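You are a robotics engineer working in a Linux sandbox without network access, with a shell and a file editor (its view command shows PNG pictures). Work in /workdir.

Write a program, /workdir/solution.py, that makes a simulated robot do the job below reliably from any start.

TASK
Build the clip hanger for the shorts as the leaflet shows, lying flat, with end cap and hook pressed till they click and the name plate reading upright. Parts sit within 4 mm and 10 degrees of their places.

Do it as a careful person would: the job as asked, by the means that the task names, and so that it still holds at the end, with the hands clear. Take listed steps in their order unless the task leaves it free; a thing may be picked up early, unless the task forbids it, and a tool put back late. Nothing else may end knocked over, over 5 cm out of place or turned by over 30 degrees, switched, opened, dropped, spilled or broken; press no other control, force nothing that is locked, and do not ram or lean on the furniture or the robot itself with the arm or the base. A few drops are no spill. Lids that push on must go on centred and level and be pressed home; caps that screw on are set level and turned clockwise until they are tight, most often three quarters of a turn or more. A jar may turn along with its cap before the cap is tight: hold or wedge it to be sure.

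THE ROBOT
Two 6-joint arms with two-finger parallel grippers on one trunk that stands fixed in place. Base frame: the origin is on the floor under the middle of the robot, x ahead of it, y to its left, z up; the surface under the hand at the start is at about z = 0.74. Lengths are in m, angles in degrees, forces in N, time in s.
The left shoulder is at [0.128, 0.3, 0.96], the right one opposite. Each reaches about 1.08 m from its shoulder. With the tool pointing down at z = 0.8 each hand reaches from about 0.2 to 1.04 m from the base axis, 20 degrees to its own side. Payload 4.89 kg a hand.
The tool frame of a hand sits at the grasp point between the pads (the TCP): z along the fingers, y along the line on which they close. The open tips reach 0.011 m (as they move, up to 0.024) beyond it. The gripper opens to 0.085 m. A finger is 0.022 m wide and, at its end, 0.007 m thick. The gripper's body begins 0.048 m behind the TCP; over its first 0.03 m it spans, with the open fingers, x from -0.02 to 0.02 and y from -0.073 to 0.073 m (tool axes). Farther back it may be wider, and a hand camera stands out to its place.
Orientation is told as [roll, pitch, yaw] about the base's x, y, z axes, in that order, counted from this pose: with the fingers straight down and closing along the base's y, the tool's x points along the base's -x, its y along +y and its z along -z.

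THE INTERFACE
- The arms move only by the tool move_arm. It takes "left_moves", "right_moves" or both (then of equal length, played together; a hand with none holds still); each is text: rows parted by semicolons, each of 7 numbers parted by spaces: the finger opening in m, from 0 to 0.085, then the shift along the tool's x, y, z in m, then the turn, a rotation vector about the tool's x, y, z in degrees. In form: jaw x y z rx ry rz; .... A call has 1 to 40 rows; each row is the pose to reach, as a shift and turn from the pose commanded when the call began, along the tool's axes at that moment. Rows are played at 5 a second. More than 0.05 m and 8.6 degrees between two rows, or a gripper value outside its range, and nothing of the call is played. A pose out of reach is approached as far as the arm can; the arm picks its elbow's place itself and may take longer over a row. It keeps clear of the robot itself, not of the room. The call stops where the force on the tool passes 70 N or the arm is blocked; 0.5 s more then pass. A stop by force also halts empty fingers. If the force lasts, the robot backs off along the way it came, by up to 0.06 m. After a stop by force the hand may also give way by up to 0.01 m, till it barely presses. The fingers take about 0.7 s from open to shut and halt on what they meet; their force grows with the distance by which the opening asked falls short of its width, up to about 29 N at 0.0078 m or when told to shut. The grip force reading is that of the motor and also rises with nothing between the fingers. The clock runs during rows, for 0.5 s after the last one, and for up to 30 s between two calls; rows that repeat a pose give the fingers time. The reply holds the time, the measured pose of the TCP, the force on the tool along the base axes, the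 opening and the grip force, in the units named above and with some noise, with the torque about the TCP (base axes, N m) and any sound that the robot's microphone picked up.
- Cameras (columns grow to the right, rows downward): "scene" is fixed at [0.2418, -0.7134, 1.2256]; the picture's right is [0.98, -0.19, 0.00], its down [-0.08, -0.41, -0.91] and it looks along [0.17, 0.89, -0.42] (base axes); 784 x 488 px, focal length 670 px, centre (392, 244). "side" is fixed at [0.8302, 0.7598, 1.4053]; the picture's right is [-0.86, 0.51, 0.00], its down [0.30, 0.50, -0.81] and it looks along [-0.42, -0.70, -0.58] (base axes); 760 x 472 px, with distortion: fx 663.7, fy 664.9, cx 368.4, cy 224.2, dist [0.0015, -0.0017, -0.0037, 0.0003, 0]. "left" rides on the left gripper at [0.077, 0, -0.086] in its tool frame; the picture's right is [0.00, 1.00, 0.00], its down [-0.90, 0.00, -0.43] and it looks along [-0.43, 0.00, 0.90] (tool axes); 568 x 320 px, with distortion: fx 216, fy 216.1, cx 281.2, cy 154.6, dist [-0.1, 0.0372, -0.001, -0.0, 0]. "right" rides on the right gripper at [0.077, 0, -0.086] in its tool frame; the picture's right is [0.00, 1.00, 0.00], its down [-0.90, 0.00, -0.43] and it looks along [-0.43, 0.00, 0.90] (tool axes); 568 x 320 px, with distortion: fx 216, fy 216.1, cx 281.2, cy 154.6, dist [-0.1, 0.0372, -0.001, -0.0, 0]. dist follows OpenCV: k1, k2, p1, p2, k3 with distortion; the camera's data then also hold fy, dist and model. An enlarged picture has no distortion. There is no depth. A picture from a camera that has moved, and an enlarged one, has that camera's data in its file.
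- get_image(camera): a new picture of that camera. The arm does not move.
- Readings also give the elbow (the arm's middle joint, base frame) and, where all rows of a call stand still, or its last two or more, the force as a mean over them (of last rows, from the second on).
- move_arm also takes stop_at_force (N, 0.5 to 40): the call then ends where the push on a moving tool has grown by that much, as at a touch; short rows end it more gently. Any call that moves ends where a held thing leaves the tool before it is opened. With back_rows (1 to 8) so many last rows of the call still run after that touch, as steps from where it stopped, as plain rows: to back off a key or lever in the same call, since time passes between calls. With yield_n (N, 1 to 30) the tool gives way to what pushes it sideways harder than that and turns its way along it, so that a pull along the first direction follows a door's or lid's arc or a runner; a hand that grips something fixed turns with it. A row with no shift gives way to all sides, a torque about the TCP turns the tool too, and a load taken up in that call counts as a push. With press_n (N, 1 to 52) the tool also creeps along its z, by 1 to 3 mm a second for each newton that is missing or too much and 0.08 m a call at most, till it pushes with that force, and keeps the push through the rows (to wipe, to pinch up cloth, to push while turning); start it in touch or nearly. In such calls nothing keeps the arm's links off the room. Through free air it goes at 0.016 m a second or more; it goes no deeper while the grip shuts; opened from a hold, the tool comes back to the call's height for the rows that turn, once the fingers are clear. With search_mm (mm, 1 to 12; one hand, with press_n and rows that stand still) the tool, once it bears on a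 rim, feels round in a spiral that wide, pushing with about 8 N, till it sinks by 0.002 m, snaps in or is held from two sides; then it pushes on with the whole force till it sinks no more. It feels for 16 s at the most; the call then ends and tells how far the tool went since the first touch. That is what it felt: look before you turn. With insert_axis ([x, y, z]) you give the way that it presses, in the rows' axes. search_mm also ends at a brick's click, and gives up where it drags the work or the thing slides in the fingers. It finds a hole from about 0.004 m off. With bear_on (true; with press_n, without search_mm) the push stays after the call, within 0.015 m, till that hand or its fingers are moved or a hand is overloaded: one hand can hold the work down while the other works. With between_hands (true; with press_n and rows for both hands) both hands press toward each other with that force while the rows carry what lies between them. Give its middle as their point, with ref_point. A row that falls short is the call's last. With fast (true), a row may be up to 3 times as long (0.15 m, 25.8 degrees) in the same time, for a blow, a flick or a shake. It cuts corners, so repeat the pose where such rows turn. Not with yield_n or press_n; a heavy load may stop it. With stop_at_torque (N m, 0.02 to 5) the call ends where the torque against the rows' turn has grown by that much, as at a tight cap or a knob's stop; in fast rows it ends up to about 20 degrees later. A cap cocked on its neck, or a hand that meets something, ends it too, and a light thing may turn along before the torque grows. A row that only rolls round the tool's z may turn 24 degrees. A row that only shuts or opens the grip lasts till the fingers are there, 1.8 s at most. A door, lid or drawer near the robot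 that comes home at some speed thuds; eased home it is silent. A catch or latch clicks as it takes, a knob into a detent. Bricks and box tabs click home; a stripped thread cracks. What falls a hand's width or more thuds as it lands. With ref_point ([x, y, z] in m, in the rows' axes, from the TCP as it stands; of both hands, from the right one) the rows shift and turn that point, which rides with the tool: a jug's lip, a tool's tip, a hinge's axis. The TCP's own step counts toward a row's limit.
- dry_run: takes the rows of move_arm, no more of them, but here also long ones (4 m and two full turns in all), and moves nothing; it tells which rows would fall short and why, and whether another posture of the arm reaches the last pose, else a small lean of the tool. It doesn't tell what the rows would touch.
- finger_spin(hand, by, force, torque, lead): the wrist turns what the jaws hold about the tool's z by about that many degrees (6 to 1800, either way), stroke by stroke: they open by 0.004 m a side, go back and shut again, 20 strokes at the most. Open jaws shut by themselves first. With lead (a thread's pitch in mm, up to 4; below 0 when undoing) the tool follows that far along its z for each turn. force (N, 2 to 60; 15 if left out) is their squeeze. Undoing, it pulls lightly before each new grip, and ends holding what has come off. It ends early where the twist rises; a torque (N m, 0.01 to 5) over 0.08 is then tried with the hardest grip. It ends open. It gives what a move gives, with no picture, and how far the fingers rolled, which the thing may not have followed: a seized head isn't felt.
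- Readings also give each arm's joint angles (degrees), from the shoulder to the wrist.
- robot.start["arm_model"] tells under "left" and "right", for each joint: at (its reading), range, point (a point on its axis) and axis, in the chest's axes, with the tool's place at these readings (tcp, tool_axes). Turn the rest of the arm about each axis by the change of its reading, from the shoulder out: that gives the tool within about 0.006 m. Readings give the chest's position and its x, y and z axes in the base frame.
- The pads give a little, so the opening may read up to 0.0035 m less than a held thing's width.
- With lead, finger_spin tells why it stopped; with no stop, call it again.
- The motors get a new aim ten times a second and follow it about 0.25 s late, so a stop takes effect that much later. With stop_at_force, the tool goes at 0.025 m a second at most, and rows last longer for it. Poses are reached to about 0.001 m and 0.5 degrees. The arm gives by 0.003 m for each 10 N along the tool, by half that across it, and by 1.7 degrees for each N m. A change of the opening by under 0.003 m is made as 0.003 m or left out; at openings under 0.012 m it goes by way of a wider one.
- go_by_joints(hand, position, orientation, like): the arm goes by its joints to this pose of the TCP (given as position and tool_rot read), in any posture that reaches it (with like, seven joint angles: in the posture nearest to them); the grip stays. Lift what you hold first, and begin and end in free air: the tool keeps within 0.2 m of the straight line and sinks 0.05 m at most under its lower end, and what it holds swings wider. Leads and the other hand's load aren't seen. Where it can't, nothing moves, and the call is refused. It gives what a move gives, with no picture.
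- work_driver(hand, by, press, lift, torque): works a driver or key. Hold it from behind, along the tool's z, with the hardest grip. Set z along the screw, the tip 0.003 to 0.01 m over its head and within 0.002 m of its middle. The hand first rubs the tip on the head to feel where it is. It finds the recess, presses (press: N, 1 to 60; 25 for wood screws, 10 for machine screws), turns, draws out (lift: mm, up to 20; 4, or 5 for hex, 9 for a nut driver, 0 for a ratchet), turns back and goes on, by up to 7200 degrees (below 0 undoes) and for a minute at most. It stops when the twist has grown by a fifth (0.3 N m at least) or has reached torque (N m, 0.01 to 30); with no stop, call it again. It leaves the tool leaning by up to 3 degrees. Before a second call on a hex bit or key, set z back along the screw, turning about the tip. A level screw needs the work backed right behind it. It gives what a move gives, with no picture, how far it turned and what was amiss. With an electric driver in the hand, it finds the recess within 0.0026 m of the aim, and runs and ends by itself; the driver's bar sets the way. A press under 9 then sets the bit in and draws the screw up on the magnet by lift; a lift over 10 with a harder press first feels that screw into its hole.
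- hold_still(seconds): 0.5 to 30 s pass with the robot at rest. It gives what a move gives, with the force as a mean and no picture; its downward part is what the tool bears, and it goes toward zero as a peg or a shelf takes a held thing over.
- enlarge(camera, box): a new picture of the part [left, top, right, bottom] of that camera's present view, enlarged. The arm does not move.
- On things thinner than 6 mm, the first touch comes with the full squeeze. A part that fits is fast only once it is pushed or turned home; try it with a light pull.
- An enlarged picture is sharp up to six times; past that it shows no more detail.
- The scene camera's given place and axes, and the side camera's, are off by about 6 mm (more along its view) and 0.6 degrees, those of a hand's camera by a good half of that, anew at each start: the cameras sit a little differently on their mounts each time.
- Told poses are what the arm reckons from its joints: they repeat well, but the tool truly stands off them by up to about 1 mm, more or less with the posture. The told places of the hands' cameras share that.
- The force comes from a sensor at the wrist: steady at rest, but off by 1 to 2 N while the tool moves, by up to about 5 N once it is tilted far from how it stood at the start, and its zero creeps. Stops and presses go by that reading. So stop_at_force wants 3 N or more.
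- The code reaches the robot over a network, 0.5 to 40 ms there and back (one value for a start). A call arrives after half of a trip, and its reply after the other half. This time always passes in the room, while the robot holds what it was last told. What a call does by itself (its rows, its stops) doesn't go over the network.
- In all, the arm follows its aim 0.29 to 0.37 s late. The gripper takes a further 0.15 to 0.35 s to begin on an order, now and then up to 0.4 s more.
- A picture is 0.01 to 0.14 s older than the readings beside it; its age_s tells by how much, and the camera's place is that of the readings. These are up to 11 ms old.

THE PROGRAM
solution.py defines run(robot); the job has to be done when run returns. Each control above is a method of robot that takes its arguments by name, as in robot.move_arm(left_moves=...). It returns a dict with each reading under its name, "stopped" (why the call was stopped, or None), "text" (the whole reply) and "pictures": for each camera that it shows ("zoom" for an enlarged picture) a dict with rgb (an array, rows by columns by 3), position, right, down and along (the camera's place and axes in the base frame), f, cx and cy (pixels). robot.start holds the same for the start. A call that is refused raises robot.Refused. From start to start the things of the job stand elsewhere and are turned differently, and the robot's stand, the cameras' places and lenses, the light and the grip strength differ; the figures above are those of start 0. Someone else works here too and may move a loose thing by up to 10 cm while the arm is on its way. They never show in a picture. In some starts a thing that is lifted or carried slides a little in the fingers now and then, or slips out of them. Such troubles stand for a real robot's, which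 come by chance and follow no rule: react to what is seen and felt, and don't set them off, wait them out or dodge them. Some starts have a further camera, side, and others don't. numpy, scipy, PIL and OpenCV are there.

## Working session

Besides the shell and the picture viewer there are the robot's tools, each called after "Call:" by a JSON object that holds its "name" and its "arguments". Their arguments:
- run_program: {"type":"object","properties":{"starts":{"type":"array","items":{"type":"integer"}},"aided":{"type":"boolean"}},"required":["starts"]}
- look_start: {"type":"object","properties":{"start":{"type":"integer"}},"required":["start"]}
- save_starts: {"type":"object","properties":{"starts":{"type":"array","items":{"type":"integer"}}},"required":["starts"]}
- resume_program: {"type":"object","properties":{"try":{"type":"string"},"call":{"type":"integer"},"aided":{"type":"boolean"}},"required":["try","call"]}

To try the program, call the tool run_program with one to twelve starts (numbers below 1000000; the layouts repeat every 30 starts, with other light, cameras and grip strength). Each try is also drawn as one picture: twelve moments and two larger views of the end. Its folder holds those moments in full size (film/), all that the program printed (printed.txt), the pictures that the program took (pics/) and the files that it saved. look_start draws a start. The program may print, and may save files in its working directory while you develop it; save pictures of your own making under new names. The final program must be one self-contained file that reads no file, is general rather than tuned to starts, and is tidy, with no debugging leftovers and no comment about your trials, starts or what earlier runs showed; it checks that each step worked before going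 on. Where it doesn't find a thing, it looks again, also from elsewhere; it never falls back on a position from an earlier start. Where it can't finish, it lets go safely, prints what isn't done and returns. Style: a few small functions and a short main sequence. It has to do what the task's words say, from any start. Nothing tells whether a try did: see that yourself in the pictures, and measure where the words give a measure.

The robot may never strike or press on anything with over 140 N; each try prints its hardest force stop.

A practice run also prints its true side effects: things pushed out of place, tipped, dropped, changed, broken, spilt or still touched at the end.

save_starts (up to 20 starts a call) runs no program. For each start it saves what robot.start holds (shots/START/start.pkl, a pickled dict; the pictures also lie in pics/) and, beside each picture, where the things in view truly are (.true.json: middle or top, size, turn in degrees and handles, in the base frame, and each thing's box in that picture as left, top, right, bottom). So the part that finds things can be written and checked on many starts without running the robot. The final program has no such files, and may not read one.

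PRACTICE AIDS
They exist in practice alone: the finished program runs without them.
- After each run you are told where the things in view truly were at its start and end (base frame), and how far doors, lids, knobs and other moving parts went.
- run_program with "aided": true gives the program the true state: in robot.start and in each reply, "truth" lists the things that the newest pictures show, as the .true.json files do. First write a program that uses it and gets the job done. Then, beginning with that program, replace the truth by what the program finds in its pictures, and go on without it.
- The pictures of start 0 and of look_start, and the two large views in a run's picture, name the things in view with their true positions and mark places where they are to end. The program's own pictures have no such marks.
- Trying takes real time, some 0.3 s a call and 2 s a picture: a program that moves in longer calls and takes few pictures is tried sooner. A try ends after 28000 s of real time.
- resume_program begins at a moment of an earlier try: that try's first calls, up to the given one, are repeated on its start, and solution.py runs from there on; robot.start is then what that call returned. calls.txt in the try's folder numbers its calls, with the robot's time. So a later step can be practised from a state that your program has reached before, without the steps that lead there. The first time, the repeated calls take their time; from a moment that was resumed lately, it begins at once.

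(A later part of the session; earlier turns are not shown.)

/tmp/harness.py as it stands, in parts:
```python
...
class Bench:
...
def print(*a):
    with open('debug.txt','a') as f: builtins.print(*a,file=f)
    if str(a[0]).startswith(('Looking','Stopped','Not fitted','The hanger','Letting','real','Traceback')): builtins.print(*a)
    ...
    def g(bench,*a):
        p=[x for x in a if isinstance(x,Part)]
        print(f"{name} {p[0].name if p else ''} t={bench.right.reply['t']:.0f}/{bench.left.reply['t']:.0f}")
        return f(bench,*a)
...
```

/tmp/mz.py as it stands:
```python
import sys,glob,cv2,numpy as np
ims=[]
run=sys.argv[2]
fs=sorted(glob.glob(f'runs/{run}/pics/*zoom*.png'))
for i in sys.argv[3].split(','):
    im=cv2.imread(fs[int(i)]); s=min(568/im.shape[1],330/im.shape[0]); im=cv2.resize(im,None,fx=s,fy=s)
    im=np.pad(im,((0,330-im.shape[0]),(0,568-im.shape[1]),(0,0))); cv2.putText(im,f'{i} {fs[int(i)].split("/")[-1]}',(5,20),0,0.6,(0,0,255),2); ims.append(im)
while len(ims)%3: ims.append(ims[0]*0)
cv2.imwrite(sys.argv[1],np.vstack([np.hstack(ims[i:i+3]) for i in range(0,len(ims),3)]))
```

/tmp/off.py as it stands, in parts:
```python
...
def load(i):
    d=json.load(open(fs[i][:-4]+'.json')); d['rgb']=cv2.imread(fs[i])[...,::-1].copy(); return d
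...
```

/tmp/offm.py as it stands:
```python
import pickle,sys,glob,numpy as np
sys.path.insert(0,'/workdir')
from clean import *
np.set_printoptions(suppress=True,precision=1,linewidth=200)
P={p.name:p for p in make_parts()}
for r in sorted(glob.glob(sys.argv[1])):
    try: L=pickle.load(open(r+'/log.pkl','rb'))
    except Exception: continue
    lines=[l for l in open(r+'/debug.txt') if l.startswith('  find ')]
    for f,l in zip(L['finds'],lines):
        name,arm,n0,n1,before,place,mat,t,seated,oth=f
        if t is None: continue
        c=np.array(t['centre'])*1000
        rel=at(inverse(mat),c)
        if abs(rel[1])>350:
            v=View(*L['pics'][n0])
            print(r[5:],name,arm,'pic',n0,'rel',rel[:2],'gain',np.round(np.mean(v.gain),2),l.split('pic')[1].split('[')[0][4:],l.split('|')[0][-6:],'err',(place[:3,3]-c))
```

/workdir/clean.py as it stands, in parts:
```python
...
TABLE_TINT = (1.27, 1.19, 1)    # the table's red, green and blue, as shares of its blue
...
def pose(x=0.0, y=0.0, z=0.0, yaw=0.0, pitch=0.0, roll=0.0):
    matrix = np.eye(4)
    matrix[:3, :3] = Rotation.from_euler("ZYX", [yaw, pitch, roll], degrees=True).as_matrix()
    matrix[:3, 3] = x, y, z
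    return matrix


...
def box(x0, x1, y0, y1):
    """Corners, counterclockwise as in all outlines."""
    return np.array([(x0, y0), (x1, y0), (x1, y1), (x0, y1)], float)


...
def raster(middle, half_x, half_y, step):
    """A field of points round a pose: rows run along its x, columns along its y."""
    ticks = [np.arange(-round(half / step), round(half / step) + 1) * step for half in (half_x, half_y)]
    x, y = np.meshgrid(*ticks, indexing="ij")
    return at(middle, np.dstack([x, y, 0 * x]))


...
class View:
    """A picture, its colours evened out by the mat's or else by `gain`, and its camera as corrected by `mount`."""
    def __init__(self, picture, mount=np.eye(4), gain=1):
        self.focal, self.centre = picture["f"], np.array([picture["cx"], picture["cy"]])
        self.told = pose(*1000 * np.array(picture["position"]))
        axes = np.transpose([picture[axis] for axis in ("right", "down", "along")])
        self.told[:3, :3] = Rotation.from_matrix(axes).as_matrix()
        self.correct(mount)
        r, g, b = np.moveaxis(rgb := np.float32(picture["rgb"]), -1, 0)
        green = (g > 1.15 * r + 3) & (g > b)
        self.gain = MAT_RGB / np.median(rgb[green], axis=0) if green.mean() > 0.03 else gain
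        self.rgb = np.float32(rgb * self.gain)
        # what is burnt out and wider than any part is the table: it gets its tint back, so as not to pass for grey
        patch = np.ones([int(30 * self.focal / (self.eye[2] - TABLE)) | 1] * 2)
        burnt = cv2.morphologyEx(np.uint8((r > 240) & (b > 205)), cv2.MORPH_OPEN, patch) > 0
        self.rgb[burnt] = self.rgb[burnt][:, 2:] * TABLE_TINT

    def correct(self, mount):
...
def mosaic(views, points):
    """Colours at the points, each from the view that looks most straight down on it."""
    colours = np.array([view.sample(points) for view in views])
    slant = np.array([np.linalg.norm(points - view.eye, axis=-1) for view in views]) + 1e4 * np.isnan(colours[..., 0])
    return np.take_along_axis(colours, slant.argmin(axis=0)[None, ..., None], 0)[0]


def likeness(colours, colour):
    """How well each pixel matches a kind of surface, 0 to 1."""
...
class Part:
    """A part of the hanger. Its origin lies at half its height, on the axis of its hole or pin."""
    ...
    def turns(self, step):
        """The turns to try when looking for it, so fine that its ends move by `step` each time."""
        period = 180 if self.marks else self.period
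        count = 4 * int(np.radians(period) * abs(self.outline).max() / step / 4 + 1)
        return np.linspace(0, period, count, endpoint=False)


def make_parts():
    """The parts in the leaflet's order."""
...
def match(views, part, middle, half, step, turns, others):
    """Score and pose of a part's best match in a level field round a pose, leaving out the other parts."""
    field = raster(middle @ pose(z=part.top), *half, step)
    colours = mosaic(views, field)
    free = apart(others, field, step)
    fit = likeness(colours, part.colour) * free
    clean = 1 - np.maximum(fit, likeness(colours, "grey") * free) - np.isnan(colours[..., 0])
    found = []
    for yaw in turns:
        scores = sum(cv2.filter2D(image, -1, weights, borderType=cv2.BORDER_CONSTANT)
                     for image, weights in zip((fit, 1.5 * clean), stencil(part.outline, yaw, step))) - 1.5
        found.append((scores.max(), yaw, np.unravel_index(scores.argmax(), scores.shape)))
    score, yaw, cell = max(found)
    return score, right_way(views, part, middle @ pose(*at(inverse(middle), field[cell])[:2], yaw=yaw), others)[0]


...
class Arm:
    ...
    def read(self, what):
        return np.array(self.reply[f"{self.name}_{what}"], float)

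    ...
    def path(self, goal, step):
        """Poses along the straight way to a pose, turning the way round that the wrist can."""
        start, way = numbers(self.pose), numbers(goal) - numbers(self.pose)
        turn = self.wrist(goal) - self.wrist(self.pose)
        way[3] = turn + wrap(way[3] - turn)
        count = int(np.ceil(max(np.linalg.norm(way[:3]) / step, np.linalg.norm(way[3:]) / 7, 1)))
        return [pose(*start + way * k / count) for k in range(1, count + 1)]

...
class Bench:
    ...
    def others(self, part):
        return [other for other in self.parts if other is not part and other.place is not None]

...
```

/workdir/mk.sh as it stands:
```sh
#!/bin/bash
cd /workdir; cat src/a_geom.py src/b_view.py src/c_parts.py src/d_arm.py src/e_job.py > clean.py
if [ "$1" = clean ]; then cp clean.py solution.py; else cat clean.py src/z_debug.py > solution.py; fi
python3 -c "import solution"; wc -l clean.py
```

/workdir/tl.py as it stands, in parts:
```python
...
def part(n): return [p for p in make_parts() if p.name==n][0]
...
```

```bash
cd /workdir; python /tmp/offm.py 'runs/057_start*' | awk '{print}' | cut -c1-140
```

```text
057_start1040 name plate right pic 19 rel [ -50.8 -357.9] gain 1.12 sc 0.76 ag 0.83   1.00  err [ 1.4 -0.7 -1.3]
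057_start1040 left clip left pic 23 rel [ 96.2 396.9] gain 1.29 sc 0.96 ag 0.70   0.69  err [ 0.1 -0.2 -0.2]
057_start1040 right clip right pic 36 rel [  20. -454.] gain 1.0 sc 0.97 ag 0.77   0.83  err [ 0.7 -0.1  1.7]
057_start1040 right clip right pic 37 rel [  20. -454.] gain 1.0 sc 0.97 ag 0.76   0.90  err [ 0.8 -0.1  1.7]
057_start1040 left clip left pic 41 rel [ 49.3 427. ] gain 1.19 sc 0.96 ag 0.64   0.84  err [ 0.4  0.  -0.2]
057_start1040 left clip left pic 42 rel [ 49.3 427. ] gain 1.0 sc 0.96 ag 0.69   0.84  err [ 0.4 -0.3 -0.2]
057_start1040 end cap left pic 53 rel [-25.7 455. ] gain 1.0 sc 0.91 ag 0.61   0.84  err [ 0.2 -0.2 -0.4]
057_start1040 end cap left pic 54 rel [-25.7 455. ] gain 1.0 sc 0.91 ag 0.61   0.84  err [ 0.3 -0.5 -0.4]
057_start1040 cube right pic 57 rel [  64.1 -399.1] gain 1.0 sc 0.96 ag 1.00   1.00  err [ 0.9 -0.3  1.7]
057_start1040 cube right pic 59 rel [  64.1 -399.1] gain 1.0 sc 0.96 ag 1.00   1.00  err [ 1.1 -0.2  1.7]
057_start1040 name plate right pic 71 rel [ -99.  -434.8] gain 1.0 sc 0.75 ag 0.83   0.99  err [ 0.8 -0.3  1.7]
057_start1040 name plate right pic 72 rel [ -99.  -434.8] gain 1.0 sc 0.75 ag 0.83   0.97  err [ 0.9 -0.2  1.7]
057_start184 right clip right pic 36 rel [  65.7 -465.9] gain 1.0 sc 0.75 ag 0.83   0.97  err [-0.3 -0.7 -0.4]
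057_start184 right clip right pic 37 rel [  65.7 -465.9] gain 1.0 sc 0.97 ag 0.80   0.96  err [-0.4 -0.6 -0.4]
057_start184 left clip left pic 41 rel [ 38.1 428. ] gain 1.01 sc 0.97 ag 0.68   0.86  err [0.3 0.3 0.1]
057_start184 left clip left pic 42 rel [ 38.1 428. ] gain 0.95 sc 0.97 ag 0.69   0.86  err [0.4 0.3 0.1]
057_start184 cube right pic 45 rel [  -1.4 -392. ] gain 0.85 sc 0.95 ag 1.00   1.00  err [-1.  -0.6 -0.4]
057_start184 end cap left pic 55 rel [-52.9 451. ] gain 1.0 sc 0.96 ag 0.66   0.84  err [-0.1 -0.  -0.1]
057_start184 end cap left pic 56 rel [-52.9 451. ] gain 1.0 sc 0.96 ag 0.67   0.84  err [ 0.  -0.2 -0.1]
057_start184 name plate right pic 69 rel [-130.3 -435.2] gain 0.75 sc 0.00 ag 0.10 TIPPED   0.00  err [-89.  449.3   5.6]
057_start184 name plate right pic 78 rel [-130.3 -435.2] gain 1.0 sc 0.00 ag 0.10 TIPPED   0.00  err [-89.8 -72.7   5.6]
057_start184 name plate right pic 87 rel [-130.3 -435.2] gain 1.0 sc 0.75 ag 0.76   1.00  err [-0.9 -1.  -0.4]
057_start184 name plate right pic 88 rel [-130.3 -435.2] gain 1.0 sc 0.61 ag 0.74   1.00  err [-0.6 -1.  -0.4]
057_start218 right clip right pic 36 rel [  95.1 -441.2] gain 1.0 sc 0.97 ag 0.87   0.96  err [-0.  -0.   0.2]
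057_start218 right clip right pic 37 rel [  95.1 -441.2] gain 1.0 sc 0.97 ag 0.88   0.97  err [-0.1 -0.1  0.2]
057_start218 left clip left pic 41 rel [-56.6 439.2] gain 1.0 sc 0.97 ag 0.73   0.98  err [ 0.2 -0.2 -0.9]
057_start218 left clip left pic 42 rel [-56.6 439.2] gain 1.0 sc 0.90 ag 0.72   0.97  err [ 0.5  0.1 -0.9]
057_start218 name plate right pic 45 rel [ -17.8 -415. ] gain 1.0 sc 0.74 ag 0.81   0.87  err [ 0.6 -0.4  0.2]
057_start218 end cap left pic 54 rel [ 57.3 423.8] gain 1.0 sc 0.94 ag 0.63   0.84  err [ 0.7  0.2 -1.1]
057_start218 end cap left pic 55 rel [ 57.3 423.8] gain 1.0 sc 0.84 ag 0.63   0.84  err [ 0.5  0.  -1.1]
057_start218 cube right pic 58 rel [ -74.9 -451.9] gain 1.0 sc 0.95 ag 1.00   1.00  err [-0.2  0.   0.2]
057_start218 cube right pic 60 rel [ -74.9 -451.9] gain 1.0 sc 0.95 ag 1.00   1.00  err [-0.4  0.2  0.2]
057_start247 left clip left pic 49 rel [ 49.1 472.9] gain 1.0 sc 0.95 ag 0.75   0.78  err [ 0.   0.7 -1.1]
057_start247 left clip left pic 50 rel [ 49.1 472.9] gain 1.0 sc 0.96 ag 0.73   0.75  err [-0.   0.7 -1.1]
057_start247 end cap left pic 61 rel [-122.1  372.3] gain 0.86 sc 0.62 ag 0.70   0.84  err [ 0.5  0.  -1.3]
057_start247 end cap left pic 62 rel [-122.1  372.3] gain 0.93 sc 0.75 ag 0.72   0.84  err [ 0.8  0.1 -1.3]
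057_start247 cube right pic 83 rel [  49. -427.] gain 1.0 sc 0.95 ag 1.00   1.00  err [ 0.  -0.3 -0.3]
057_start247 cube right pic 85 rel [  49. -427.] gain 1.0 sc 0.95 ag 1.00   1.00  err [ 0.1 -0.4 -0.3]
057_start247 name plate right pic 97 rel [ 144. -462.] gain 1.0 sc 0.76 ag 0.78   1.00  err [ 0.2 -0.3 -0.3]
057_start247 name plate right pic 98 rel [ 144. -462.] gain 1.0 sc 0.77 ag 0.79   1.00  err [ 0.3 -0.4 -0.3]
057_start307 left clip left pic 41 rel [ 84.4 451.9] gain 1.0 sc 0.96 ag 0.76   0.92  err [-0.2  0.6  0.1]
057_start307 left clip left pic 42 rel [ 84.4 451.9] gain 1.0 sc 0.96 ag 0.76   0.94  err [-0.1  0.7  0.1]
057_start307 cube right pic 45 rel [ -15.5 -458. ] gain 1.0 sc 0.95 ag 1.00   1.00  err [0.5 0.1 0.9]
057_start307 end cap left pic 55 rel [-19.7 422. ] gain 1.0 sc 0.96 ag 0.64   0.84  err [ 0.2  0.2 -0.1]
057_start307 end cap left pic 56 rel [-19.7 422. ] gain 1.0 sc 0.96 ag 0.64   0.84  err [ 0.2  0.2 -0.1]
057_start307 name plate right pic 69 rel [  73.6 -409.2] gain 1.0 sc 0.55 ag 0.80   1.00  err [ 0.1 -0.   0.9]
057_start307 name plate right pic 70 rel [  73.6 -409.2] gain 1.0 sc 0.54 ag 0.80   1.00  err [0.6 0.1 0.9]
057_start337 left clip left pic 41 rel [-20.6 450.1] gain 1.0 sc 0.96 ag 0.73   0.89  err [ 0.6  0.4 -0.6]
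057_start337 left clip left pic 42 rel [-20.6 450.1] gain 1.0 sc 0.96 ag 0.70   0.87  err [ 0.4  0.5 -0.6]
057_start337 name plate right pic 45 rel [   5.1 -419. ] gain 1.0 sc 0.75 ag 0.79   1.00  err [ 0.3  0.2 -0.1]
057_start337 end cap left pic 54 rel [ 82.2 392.8] gain 1.12 sc 0.95 ag 0.66   0.84  err [ 0.5  0.8 -0.8]
057_start337 end cap left pic 55 rel [ 82.2 392.8] gain 1.11 sc 0.95 ag 0.67   0.84  err [ 0.4  0.9 -0.8]
057_start337 cube right pic 58 rel [ 107.1 -423. ] gain 1.0 sc 0.94 ag 1.00   1.00  err [ 0.8 -0.3 -0.1]
057_start337 cube right pic 60 rel [ 107.1 -423. ] gain 1.0 sc 0.95 ag 1.00   1.00  err [ 0.7 -0.3 -0.1]
057_start345 right clip right pic 36 rel [  40.1 -436.1] gain 1.0 sc 0.88 ag 0.84   0.88  err [0.6 1.3 0.4]
057_start345 right clip right pic 37 rel [  40.1 -436.1] gain 1.0 sc 0.88 ag 0.85   0.91  err [0.2 1.2 0.4]
057_start345 left clip left pic 41 rel [-120.2  418. ] gain 0.86 sc 0.96 ag 0.76   0.85  err [-0.3  0.3  0. ]
057_start345 left clip left pic 42 rel [-120.2  418. ] gain 0.88 sc 0.95 ag 0.75   0.89  err [ 0.1 -0.4  0. ]
057_start345 name plate right pic 54 rel [ -52.  -458.9] gain 1.0 sc 0.55 ag 0.80   1.00  err [-0.3  0.1  0.4]
057_start345 end cap left pic 63 rel [-32.2 438. ] gain 1.0 sc 0.94 ag 0.65   0.84  err [ 0.5 -0.4 -0.2]
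057_start345 end cap left pic 64 rel [-32.2 438. ] gain 1.0 sc 0.93 ag 0.65   0.84  err [ 0.4 -0.3 -0.2]
057_start345 cube right pic 67 rel [-135.9 -455.7] gain 1.0 sc 0.95 ag 1.00   1.00  err [0.7 0.2 0.4]
057_start345 cube right pic 69 rel [-135.9 -455.7] gain 1.0 sc 0.95 ag 1.00   1.00  err [0.5 0.2 0.4]
057_start391 right clip right pic 20 rel [ -91.8 -356.8] gain 1.0 sc 0.99 ag 0.85   0.78  err [ 1.4 -0.4 -4.2]
057_start391 right clip right pic 36 rel [  24.  -457.1] gain 1.0 sc 0.97 ag 0.86   0.80  err [ 0.4  1.  -0.2]
057_start391 right clip right pic 37 rel [  24.  -457.1] gain 1.0 sc 0.97 ag 0.86   0.86  err [ 0.5  1.1 -0.2]
057_start391 right clip right pic 46 rel [  25.  -453.1] gain 1.0 sc 0.97 ag 0.85   0.85  err [-0.1 -0.4 -0.2]
057_start391 right clip right pic 47 rel [  25.  -453.1] gain 1.0 sc 0.97 ag 0.85   0.85  err [ 0.4  0.3 -0.2]
057_start391 left clip left pic 51 rel [-55.7 473.2] gain 1.0 sc 0.98 ag 0.71   0.87  err [-0.1  0.1 -1.7]
057_start391 left clip left pic 52 rel [-55.7 473.2] gain 1.0 sc 0.98 ag 0.70   0.89  err [ 0.1 -0.1 -1.7]
057_start391 cube right pic 64 rel [ -47.9 -410.9] gain 1.0 sc 0.96 ag 1.00   1.00  err [ 0.6 -0.  -0.2]
057_start391 end cap left pic 74 rel [ 71.2 443.8] gain 1.0 sc 0.95 ag 0.60   0.84  err [ 0.3 -0.4 -1.9]
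057_start391 end cap left pic 75 rel [ 71.2 443.8] gain 1.0 sc 0.95 ag 0.61   0.84  err [ 0.3 -0.3 -1.9]
057_start391 name plate right pic 88 rel [ 107.1 -394.2] gain 1.03 sc 0.73 ag 0.84   1.00  err [ 0.4  0.6 -0.2]
057_start391 name plate right pic 89 rel [ 107.1 -394.2] gain 1.04 sc 0.73 ag 0.84   1.00  err [ 0.4  0.5 -0.2]
057_start393 right clip right pic 36 rel [ -54.8 -419. ] gain 1.0 sc 0.97 ag 0.85   0.89  err [-0.4 -0.1 -0.9]
057_start393 right clip right pic 37 rel [ -54.8 -419. ] gain 1.0 sc 0.97 ag 0.85   0.97  err [-0.4 -0.  -0.9]
057_start393 left clip left pic 41 rel [-48.1 415.1] gain 0.93 sc 0.98 ag 0.73   0.91  err [-0.9  0.2 -2. ]
057_start393 left clip left pic 42 rel [-48.1 415.1] gain 1.09 sc 0.98 ag 0.71   0.90  err [-0.6  0.1 -2. ]
057_start393 end cap left pic 53 rel [ 82.  448.8] gain 1.0 sc 0.94 ag 0.63   0.84  err [-0.5  0.3 -2.2]
057_start393 end cap left pic 54 rel [ 82.  448.8] gain 1.0 sc 0.94 ag 0.64   0.84  err [-0.4  0.2 -2.2]
057_start393 cube right pic 57 rel [ 129.3 -456.9] gain 1.0 sc 0.95 ag 1.00   1.00  err [-0.3 -0.2 -0.9]
057_start393 cube right pic 59 rel [ 129.3 -456.9] gain 1.0 sc 0.96 ag 1.00   1.00  err [-0.2 -0.1 -0.9]
057_start393 name plate right pic 83 rel [  46.2 -433. ] gain 1.0 sc 0.72 ag 0.82   1.00  err [ 0.4  0.2 -0.9]
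057_start393 name plate right pic 84 rel [  46.2 -433. ] gain 1.0 sc 0.72 ag 0.82   1.00  err [ 0.2  0.  -0.9]
057_start416 right clip right pic 36 rel [  11. -401.] gain 0.73 sc 0.95 ag 0.89   0.88  err [ 0.1 -0.7 -0.7]
057_start416 right clip right pic 37 rel [  11. -401.] gain 0.75 sc 0.96 ag 0.89   0.91  err [ 0.  -0.6 -0.7]
057_start416 left clip left pic 41 rel [ 38.3 441. ] gain 1.0 sc 0.98 ag 0.71   0.97  err [ 0.7 -0.1 -0.6]
057_start416 left clip left pic 42 rel [ 38.3 441. ] gain 1.0 sc 0.98 ag 0.71   0.96  err [ 0.7 -0.1 -0.6]
057_start416 end cap left pic 53 rel [113.3 427.9] gain 1.0 sc 0.92 ag 0.61   0.84  err [ 0.6  0.1 -0.8]
057_start416 end cap left pic 54 rel [113.3 427.9] gain 1.0 sc 0.93 ag 0.63   0.84  err [ 0.6  0.3 -0.8]
057_start416 cube right pic 57 rel [  78. -431.] gain 1.0 sc 0.90 ag 1.00   1.00  err [-0.5  0.4 -0.7]
057_start416 cube right pic 59 rel [  78. -431.] gain 1.0 sc 0.93 ag 1.00   1.00  err [-0.4  0.4 -0.7]
057_start418 left clip left pic 49 rel [104.3 472.9] gain 1.0 sc 0.96 ag 0.65   0.97  err [1.1 0.1 0.2]
057_start418 left clip left pic 50 rel [104.3 472.9] gain 1.0 sc 0.96 ag 0.66   0.97  err [0.9 0.1 0.2]
057_start418 end cap left pic 93 rel [-16.7 433. ] gain 1.0 sc 0.94 ag 0.60   0.84  err [ 1.  -0.3 -0. ]
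057_start418 end cap left pic 94 rel [-16.7 433. ] gain 1.0 sc 0.95 ag 0.61   0.84  err [ 1.  -0.3 -0. ]
057_start418 cube right pic 97 rel [ 164.2 -467.9] gain 1.0 sc 0.95 ag 1.00   1.00  err [-0.5  0.6 -1.2]
057_start418 cube right pic 99 rel [ 164.2 -467.9] gain 1.0 sc 0.95 ag 1.00   1.00  err [-0.7  0.5 -1.2]
057_start418 name plate right pic 111 rel [ 100.2 -404. ] gain 1.29  sc 0.72 ag 0.85   1.00  err [-0.5  0.7 -1.2]
057_start418 name plate right pic 112 rel [ 100.2 -404. ] gain 1.17  sc 0.72 ag 0.85   1.00  err [-0.4  0.7 -1.2]
057_start443 right clip right pic 36 rel [ -39.9 -429. ] gain 0.91 sc 0.97 ag 0.79   0.78  err [-0.3  0.3  0.1]
057_start443 right clip right pic 37 rel [ -39.9 -429. ] gain 0.95 sc 0.97 ag 0.78   0.85  err [-0.1  0.3  0.1]
057_start443 left clip left pic 41 rel [ 64.5 436.9] gain 1.0 sc 0.98 ag 0.70   0.85  err [-0.3 -0.1 -0.3]
057_start443 left clip left pic 42 rel [ 64.5 436.9] gain 1.0 sc 0.98 ag 0.71   0.86  err [-0.1  0.3 -0.3]
057_start443 end cap left pic 53 rel [-26.5 436. ] gain 1.0 sc 0.96 ag 0.68   0.84  err [-0.4  0.3 -0.5]
057_start443 end cap left pic 54 rel [-26.5 436. ] gain 1.0 sc 0.96 ag 0.68   0.84  err [-0.4  0.1 -0.5]
057_start443 cube right pic 57 rel [  66.1 -401. ] gain 1.0 sc 0.95 ag 1.00   1.00  err [-0.1 -0.   0.1]
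057_start443 cube right pic 59 rel [  66.1 -401. ] gain 1.0 sc 0.94 ag 1.00   1.00  err [ 0.  -0.   0.1]
057_start443 name plate right pic 71 rel [  49.1 -471. ] gain 1.0 sc 0.71 ag 0.82   1.00  err [0.2 0.3 0.1]
057_start443 name plate right pic 72 rel [  49.1 -471. ] gain 1.0 sc 0.71 ag 0.82   1.00  err [-0.   0.4  0.1]
```

```bash
cd /workdir; sed -n 150,200p runs/057_start247/debug.txt | cut -c1-190; python /tmp/mz.py /tmp/a.png 057_start247 61,63,71,72,73,74; cat > /tmp/lk.py <<'E'
import pickle,sys,numpy as np,cv2
sys.path.insert(0,'/workdir')
from clean import *
rows=[]
for a in sys.argv[2:]:
    run,i,x,y,col=a.split(':'); i=int(i)
    L=pickle.load(open(f'runs/{run}/log.pkl','rb'))
    views=[View(p,m) for p,m in L['pics'][i:i+6]]
    f=raster(pose(float(x),float(y),752),45,45,2); c=mosaic(views,f)
    print(a,c[20:25,18:27].reshape(-1,3).round()[::5].tolist())
    ims=[np.nan_to_num(c).clip(0,255)]+[255*np.dstack([likeness(c,k)]*3) for k in (col,'grey')]
    rows.append(np.vstack([cv2.resize(np.uint8(im),(300,300),interpolation=cv2.INTER_NEAREST) for im in ims]))
cv2.imwrite(sys.argv[1],np.hstack(rows)[...,::-1])
E
grep -h "survey name plate" runs/057*/debug.txt | awk '{print $4}' | tr '\n' ' '; python /tmp/lk.py /tmp/b.png 057_start184:70:445:-509:blue 057_start184:79:445:-509:blue 057_start418:52:528:-522:blue 052_start412:64:301:-364:blue 057_start1040:27:474:-504:blue 055_start421:13:520:-330:blue
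```

```text
survey  t=602/616
   survey frame 0.88 [442.   28.    1.5]
   survey hook 0.86 [532. 270.   0.]
   survey name plate 0.39 [ 568. -428.  -45.]
   survey end cap 0.66 [ 512.   336.  -157.5]
   survey cube 0.85 [ 474. -394.  135.]
  find frame (right) pic 70 sc 0.93 ag 1.00 [441.3  24.7 753.7   0.   -0.   -0. ] 0.88 | true [441.  24. 754.] yaw -90.0 tilt 90 z [746. 762.] | seat err 
press_cap end cap t=648/628
  find frame (left) pic 71 sc 0.94 ag 1.00 [441.3  24.6 752.9   0.1  -0.   -0. ] 0.96 | true [441.  24. 754.] yaw -90.0 tilt 90 z [746. 762.] | seat err 
  find end cap (left) pic 72 sc 0.95 ag 0.69 [512.7 335.4 751.7   2.8  -0.   -0. ] 0.73 | true [513. 335. 753.] yaw -87.0 tilt 90 z [743. 763.] | seat err 
      t664 left [516.7 335.6 746.9   2.8  -0.   -0. ] err [ 0.18  0.22  0.17  0.08 -0.2  -0.1 ] F [-0.3 -0.3 -0.2] T [ 0.04 -0.04  0.02] w 25.9  
      t666 left [516.7 335.6 746.9   2.8  -0.   -0. ] err [0.01 0.25 0.27 0.08 0.2  0.2 ] F [-1.1  0.1 -0.9] T [-0.02 -0.15  0.02] w 15.2  
Looking again: the left hand lost its load
survey  t=652/674
   survey frame 0.86 [442.  24.   0.]
   survey hook 0.85 [532. 270.   0.]
   survey name plate 0.40 [ 568. -428.  -45.]
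   survey end cap 0.73 [394. 194. 135.]
   survey end cap 0.00 [ 507.   329.1 -177.2]
   survey cube 0.85 [ 476. -396.  135.]
  find frame (right) pic 79 sc 0.92 ag 1.00 [441.5  24.8 753.7   0.   -0.   -0. ] 0.87 | true [441.  24. 754.] yaw -90.0 tilt 90 z [746. 762.] | seat err 
press_cap end cap t=707/686
  find frame (left) pic 80 sc 0.95 ag 1.00 [441.   24.4 752.9   0.1   0.   -0. ] 0.93 | true [441.  24. 754.] yaw -90.0 tilt 90 z [746. 762.] | seat err 
  find end cap (left) pic 81 sc 0.89 ag 0.44 [395.7 194.6 751.7 123.5   0.   -0. ] 0.77 | true [395. 194. 753.] yaw 34.0 tilt 90 z [743. 763.] | seat err 
      t725 left [393.5 197.9 746.9 123.5   0.   -0. ] err [ 0.13 -0.02 -0.53  0.1  -0.1   0.1 ] F [-0.9 -0.5 -0.6] T [ 0.06 -0.15  0.01] w 25.5  
      t727 left [393.5 197.9 746.9 123.5   0.   -0. ] err [ 0.02 -0.19  0.37  0.1  -0.1   0.1 ] F [-0.5  0.2 -0.7] T [ 0.   -0.08  0.01] w 15.5  
      t734 right [ 401.4 -168.7  785.7   90.1    0.     0. ] err [ 0.52  0.08 -0.1  -0.   -0.1  -0.  ] F [ 0.5 -0.1  0.7] T [0.01 0.07 0.02] w 0.0  
      t737 right [ 401.4 -168.7  747.4   90.1    0.     0. ] err [ 0.02 -0.22 -0.03 -0.   -0.1  -0.  ] F [ 0.5 -0.1  1. ] T [0.02 0.1  0.03] w 0.0  
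      t738 right [ 401.4 -158.7  747.4   90.1    0.     0. ] err [-0.18 -0.14 -0.03 -0.   -0.1  -0.  ] F [0.3 0.4 0.3] T [-0.06  0.05  0.01] w 0.0  
      t742 left [400.7 207.8 748.5  90.1   0.    0. ] err [ 0.18 -0.36  0.2  -0.3   0.2  -0.2 ] F [-0.7 -0.1 -0.6] T [-0.01 -0.11  0.  ] w 15.5  
      t744 left [400.7 192.8 748.5  90.1   0.    0. ] err [ 6.32  0.05  0.2   0.2   0.1  -0.2 ] F [-1.4  1.  -0.4] T [ 0.06 -0.21  0.  ] w 15.5  stopped in row 5 (left hand): the force on th
      t748 left [402.2 192.8 748.5  90.1   0.    0. ] err [-0.25  0.73 -0.2  -0.3  -0.2   0.2 ] F [-0.2  0.2 -0.6] T [-0.03 -0.15  0.  ] w 15.5  
      t749 left [402.2 190.8 748.5  90.1   0.    0. ] err [ 0.52  0.37 -0.3   0.2   0.1  -0.2 ] F [-1.4  0.1 -1. ] T [-0.01 -0.22  0.  ] w 15.5  
      t750 left [402.3 188.8 748.5  90.1   0.    0. ] err [ 0.56  0.17  0.    0.2  -0.   -0.2 ] F [-0.3  2.  -0.3] T [ 0.07 -0.11 -0.01] w 15.5  
      t751 left [402.3 186.8 748.5  90.1   0.    0. ] err [ 1.85  0.27 -0.1   0.2  -0.2  -0.2 ] F [-0.5  4.9 -0.3] T [ 0.17 -0.07 -0.01] w 15.5  
      t752 left [402.3 184.8 748.5  90.1   0.    0. ] err [ 2.83 -0.33 -0.1   0.2  -0.4  -0.2 ] F [-0.6  8.8 -0.5] T [ 0.18 -0.04 -0.02] w 15.5  
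      t753 left [402.3 182.8 748.5  90.1   0.    0. ] err [ 3.23 -0.42 -0.2   0.2  -0.4  -0.2 ] F [-0.6 11.3 -0.8] T [ 0.13 -0.06 -0.06] w 15.5 snap 
      t754 left [402.3 188.8 748.5  90.1   0.    0. ] err [ 0.14 -0.43 -0.5  -0.   -0.2  -0.2 ] F [-0.6 -0.6  0. ] T [ 0.02 -0.04 -0.06] w 15.5  
set_in cube t=760/757
  find frame (right) pic 82 sc 0.90 ag 1.00 [442.3  21.5 753.7  -0.2  -0.   -0. ] 0.88 | true [442.  21. 754.] yaw -90.0 tilt 90 z [746. 762.] | seat err 
  find cube (right) pic 83 sc 0.95 ag 1.00 [ 477.  -397.3  747.7  140.8    0.     0. ] 1.00 | true [ 477. -397.  748.] yaw -129.0 tilt 90 z [740. 756.] | seat err 
lay_aside cube t=775/763
  find cube (right) pic 85 sc 0.95 ag 1.00 [ 477.1 -397.4  747.7  140.8    0.     0. ] 1.00 | true [ 477. -397.  748.] yaw -129.0 tilt 90 z [740. 756.] | seat err 
      t788 right [ 480.7 -400.3  742.7  -39.2   -0.    -0. ] err [-0.17 -0.08 -0.   -0.14  0.   -0.1 ] F [0.3 0.3 1.3] T [-0.05  0.07  0.02] w 25.9  
      t789 right [ 480.7 -400.3  742.7  -39.2   -0.    -0. ] err [-0.17 -0.08 -0.   -0.14  0.   -0.1 ] F [ 0.3 -0.1  1.1] T [0.   0.07 0.02] w 15.9  
      t797 right [ 482.4 -270.   748.2    0.     0.     0. ] err [-0.01 -0.06  0.4  -0.2   0.    0.1 ] F [ 0.5 -0.1  0.9] T [0.01 0.08 0.04] w 15.9  stopped in row 15 (right hand): the force
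  find cube (right) pic 87 sc 0.96 ag 1.00 [ 477.9 -269.7  753.7   89.8    0.    -0. ] 1.00 | true [ 477. -270.  754.] yaw -90.0 tilt 90 z [746. 762.] | seat err 
      t811 right [ 482.4 -269.7  748.7   -0.2   -0.    -0. ] err [-0.35 -0.33  0.1  -0.04  0.   -0.1 ] F [0.5 0.4 0.5] T [-0.07  0.09  0.04] w 25.9  
      t813 right [ 482.4 -269.7  748.7   -0.2   -0.    -0. ] err [ 0.05  0.57  0.2  -0.04  0.   -0.1 ] F [0.2 0.  0.8] T [-0.03  0.06  0.03] w 15.9  
      t821 right [506.4  21.3 755.9  -0.2  -0.   -0. ] err [ 0.53  0.28  0.5   0.01  0.   -0.1 ] F [ 0.4 -0.2  0.4] T [0.03 0.05 0.03] w 15.9  
      t823 right [506.4  21.3 748.4  -0.2  -0.   -0. ] err [ 0.43  0.38  0.7   0.01  0.   -0.1 ] F [ 0.2 -0.1  0.6] T [0.01 0.04 0.03] w 15.9  
0.52 0.43 0.70 0.00 0.00 -0.36 0.12 -0.12 0.43 0.54 0.70 0.39 0.40 0.39 0.40 0.57 0.61 0.44 0.59 0.52 0.60 0.55 0.35 0.67 0.38 0.41 0.37 0.59 0.35 0.51 0.60 0.62 0.66 0.29 0.30 0.32 0.31 0.33 0.63 0.26 057_start184:70:445:-509:blue [[163.0, 168.0, 162.0], [187.0, 200.0, 207.0], [137.0, 143.0, 159.0], [177.0, 190.0, 198.0], [177.0, 188.0, 202.0], [124.0, 135.0, 156.0], [148.0, 158.0, 170.0], [53.0, 58.0, 75.0], [122.0, 130.0, 150.0]]
057_start184:79:445:-509:blue [[128.0, 131.0, 136.0], [153.0, 165.0, 173.0], [94.0, 107.0, 133.0], [140.0, 153.0, 172.0], [81.0, 90.0, 108.0], [91.0, 107.0, 139.0], [136.0, 149.0, 170.0], [59.0, 67.0, 85.0], [82.0, 96.0, 128.0]]
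057_start418:52:528:-522:blue [[108.0, 119.0, 145.0], [60.0, 65.0, 83.0], [135.0, 145.0, 167.0], [68.0, 77.0, 103.0], [161.0, 170.0, 188.0], [81.0, 93.0, 121.0], [185.0, 192.0, 206.0], [93.0, 106.0, 138.0], [179.0, 186.0, 198.0]]
052_start412:64:301:-364:blue [[206.0, 219.0, 229.0], [73.0, 92.0, 130.0], [124.0, 138.0, 155.0], [72.0, 85.0, 113.0], [86.0, 104.0, 135.0], [62.0, 64.0, 74.0], [71.0, 90.0, 128.0], [77.0, 74.0, 70.0], [63.0, 67.0, 74.0]]
057_start1040:27:474:-504:blue [[159.0, 167.0, 178.0], [80.0, 94.0, 121.0], [202.0, 207.0, 212.0], [182.0, 187.0, 197.0], [197.0, 200.0, 206.0], [191.0, 195.0, 202.0], [180.0, 185.0, 196.0], [182.0, 187.0, 194.0], [88.0, 102.0, 131.0]]
055_start421:13:520:-330:blue [[71.0, 107.0, 90.0], [65.0, 102.0, 84.0], [69.0, 104.0, 87.0], [59.0, 90.0, 75.0], [66.0, 98.0, 83.0], [43.0, 68.0, 70.0], [56.0, 86.0, 71.0], [69.0, 88.0, 121.0], [51.0, 76.0, 69.0]]
```

View /tmp/a.png

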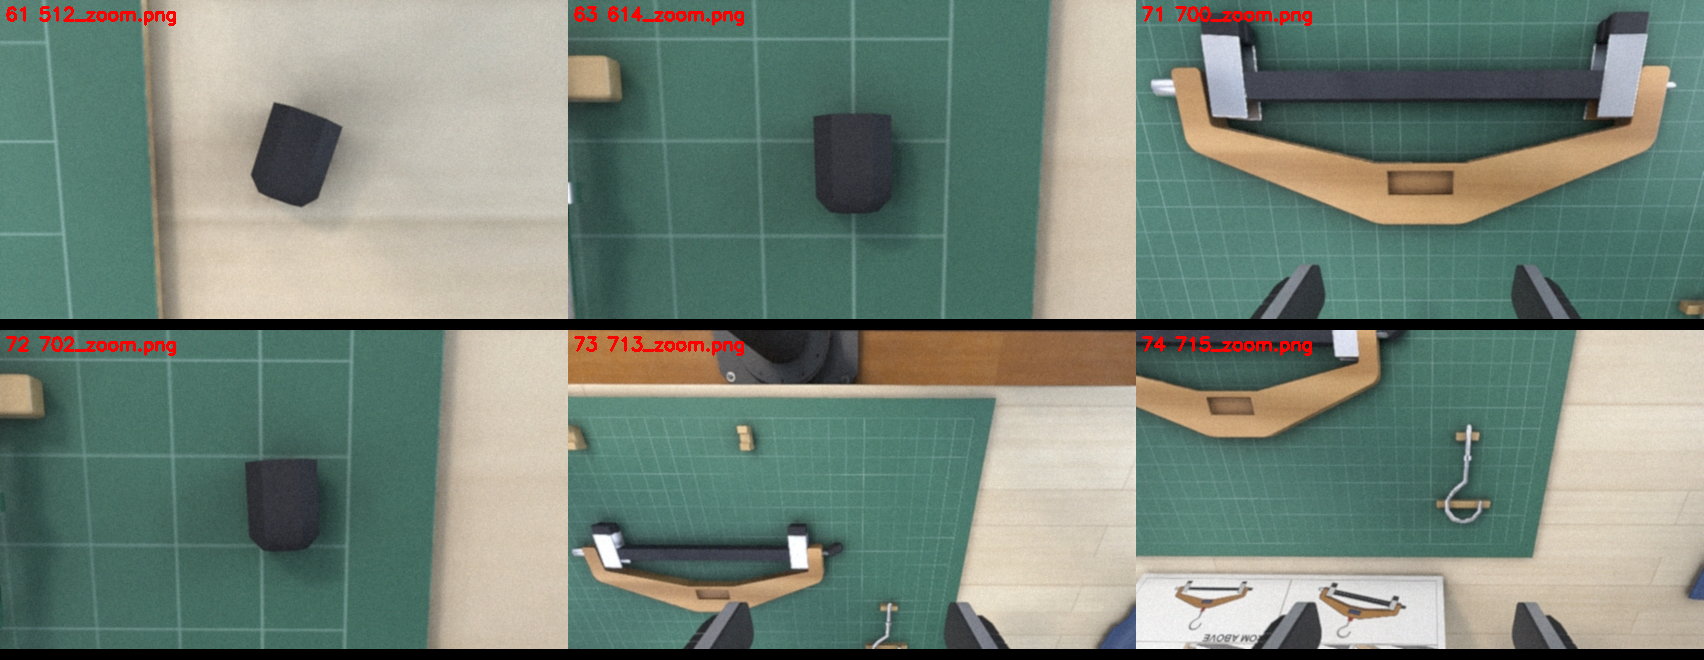

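View /tmp/b.png

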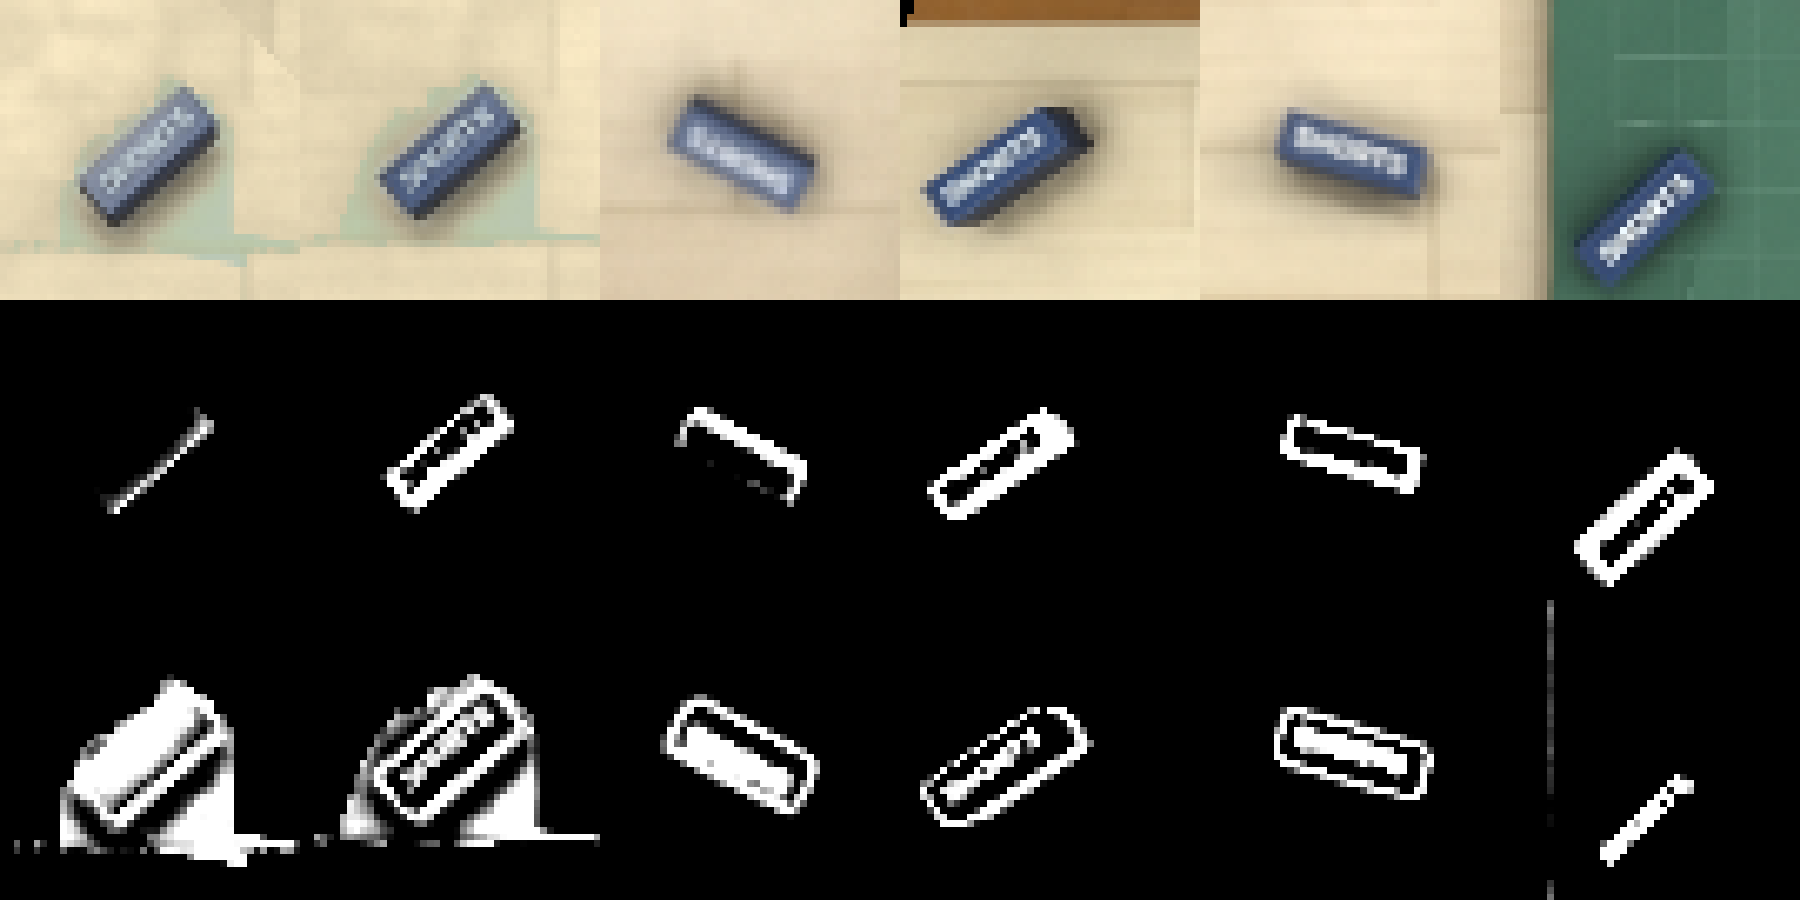

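```bash
cd /workdir; cp clean.py /tmp/clean_old.py; python - <<'E'
p='src/b_view.py'; s=open(p).read()
s=s.replace('''        burnt = cv2.morphologyEx(np.uint8((r > 240) & (b > 205)), cv2.MORPH_OPEN, patch) > 0
        self.rgb[burnt] = self.rgb[burnt][:, 2:] * TABLE_TINT
''','''        burnt = cv2.morphologyEx(np.uint8(r > 235), cv2.MORPH_OPEN, patch) > 0
        self.rgb[burnt] = np.maximum(self.rgb, self.rgb[..., 2:] * TABLE_TINT)[burnt]
''')
open(p,'w').write(s)
E
./mk.sh; python /tmp/lk.py /tmp/b.png 057_start184:70:445:-509:blue 057_start184:79:445:-509:blue 057_start184:28:640:-540:grey 057_start184:28:574:-466:red 057_start416:27:435:-419:grey 057_start416:27:502:-449:red >/dev/null
cat > /tmp/svev.py <<'E'
import pickle,sys,glob,numpy as np,importlib
sys.path.insert(0,'/workdir'); sys.path.insert(0,'/tmp')
from multiprocessing import Pool
import cv2; cv2.setNumThreads(1)
mods=[importlib.import_module(m) for m in sys.argv[1].split(',')]
names=sys.argv[2].split(',')
def job(r):
    try: L=pickle.load(open(r+'/log.pkl','rb'))
    except Exception: return []
    rows=[]; F=L['finds']; C=mods[0]
    for k,f in enumerate(F):
        name,arm,n0,n1,before,place,mat,t,seated,oth=f
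        if name!='frame' or n0<19: continue
        if not all(p['position'][2]>1.03 for p,_ in L['pics'][n0-6:n0]): continue
        for nm in names:
            nxt=[g for g in F[k:] if g[0]==nm]
            if not nxt or nxt[0][8] or nxt[0][7] is None: continue
            true=1000*np.array(nxt[0][7]['centre'])
            if np.linalg.norm(nxt[0][4][:2,3]-true[:2])>25 and nm!='name plate': continue
            row=[r[5:],n0-6,nm,np.round(true[:2]-mat[:2,3])]
            for C in mods:
                P={p.name:p for p in C.make_parts()}; P['frame'].place=before; others=[P['frame']]
                for n,pl in oth:
                    if n!=nm and not (np.ptp(P[n].outline)<np.ptp(P[nm].outline) and np.linalg.norm(pl[:2,3]-true[:2])<30): P[n].place=pl; others.append(P[n])
                v=[C.View(*p) for p in L['pics'][n0-6:n0]]; part=P[nm]
                s,pl=C.match(v,part,C.pose(*true[:2],mat[2,3]+part.rise),(50,50),2,part.turns(4),others)
                if np.linalg.norm(pl[:2,3]-true[:2])>15: s=-9
                part.place=pl if s>-9 else C.pose(*true)
                big=C.Part('x','red',C.box(-34,34,-34,34),0,0,None,place=part.place)
                s2,pl2=C.match(v,part,mat@C.pose(6,0,part.rise),(254,530),2,part.turns(4),others+[big])
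                row+=[round(float(s),2),round(float(s2),2)]
            rows.append(row)
    return rows
with Pool(8) as p: R=[x for rows in p.map(job,sorted(sum((glob.glob(a) for a in sys.argv[3:]),[]))) for x in rows]
for nm in names:
    Q=[x for x in R if x[2]==nm and max(x[4::2])>-9]
    print(nm,len(Q))
    for i,C in enumerate(mods):
        m=np.array([x[4+2*i]-x[5+2*i] for x in Q]); print('  ',C.__name__,'margins',np.sort(m)[:12].round(2),'false max',np.sort([x[5+2*i] for x in Q])[-5:])
    for x in sorted(Q,key=lambda x:min(x[4+2*i]-x[5+2*i] for i in range(len(mods))))[:6]: print('     ',*x)
E
sed 's/likeness(colours, "grey") \* free)/likeness(colours, "grey") * free * (part.colour not in ("red", "blue")))/' clean.py > /tmp/clean_ng.py; diff clean.py /tmp/clean_ng.py | wc -l; nproc; time python /tmp/svev.py clean_old,clean,clean_ng "name plate,cube" 'runs/05[357]_start*'
```

```text
1026 clean.py
4
2
name plate 70
   clean_old margins [-9.   -0.08  0.13  0.18  0.23  0.23  0.26  0.27  0.28  0.29  0.3   0.3 ] false max [0. 0. 0. 0. 0.]
   clean margins [0.   0.12 0.18 0.23 0.23 0.26 0.27 0.28 0.29 0.3  0.3  0.31] false max [0. 0. 0. 0. 0.]
   clean_ng margins [0.15 0.23 0.23 0.24 0.27 0.29 0.29 0.3  0.31 0.31 0.32 0.33] false max [0. 0. 0. 0. 0.]
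      057_start184 70 name plate [-131. -435.] -9.0 0.0 0.0 0.0 0.15 0.0
      057_start184 25 name plate [-131. -435.] -0.08 0.0 0.12 0.0 0.32 0.0
      057_start184 79 name plate [-131. -435.] 0.13 0.0 0.37 0.0 0.55 0.0
      053_start390 43 name plate [ 117. -393.] 0.18 0.0 0.18 0.0 0.24 0.0
      053_start390 55 name plate [ 117. -393.] 0.23 0.0 0.23 0.0 0.23 0.0
      053_start390 62 name plate [ 117. -393.] 0.23 0.0 0.23 0.0 0.23 0.0
cube 66
   clean_old margins [0.09 0.61 0.64 0.7  0.7  0.72 0.72 0.72 0.73 0.74 0.75 0.75] false max [0. 0. 0. 0. 0.]
   clean margins [0.49 0.59 0.7  0.7  0.72 0.72 0.72 0.73 0.74 0.75 0.75 0.75] false max [0. 0. 0. 0. 0.]
   clean_ng margins [0.55 0.59 0.75 0.77 0.77 0.77 0.77 0.78 0.79 0.8  0.8  0.81] false max [0. 0. 0. 0. 0.]
      057_start345 44 cube [-135. -456.] 0.09 0.0 0.49 0.0 0.55 0.0
      057_start416 25 cube [  78. -431.] 0.61 0.0 0.59 0.0 0.59 0.0
      057_start345 25 cube [-135. -456.] 0.64 0.0 0.75 0.0 0.77 0.0
      055_start430 13 cube [ -28. -238.] 0.7 0.0 0.7 0.0 0.77 0.0
      055_start434 13 cube [ -18. -242.] 0.7 0.0 0.7 0.0 0.75 0.0
      053_start394 22 cube [ -24. -240.] 0.72 0.0 0.72 0.0 0.78 0.0
real	2m11.312s
user	4m2.939s
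sys	0m8.390s
```

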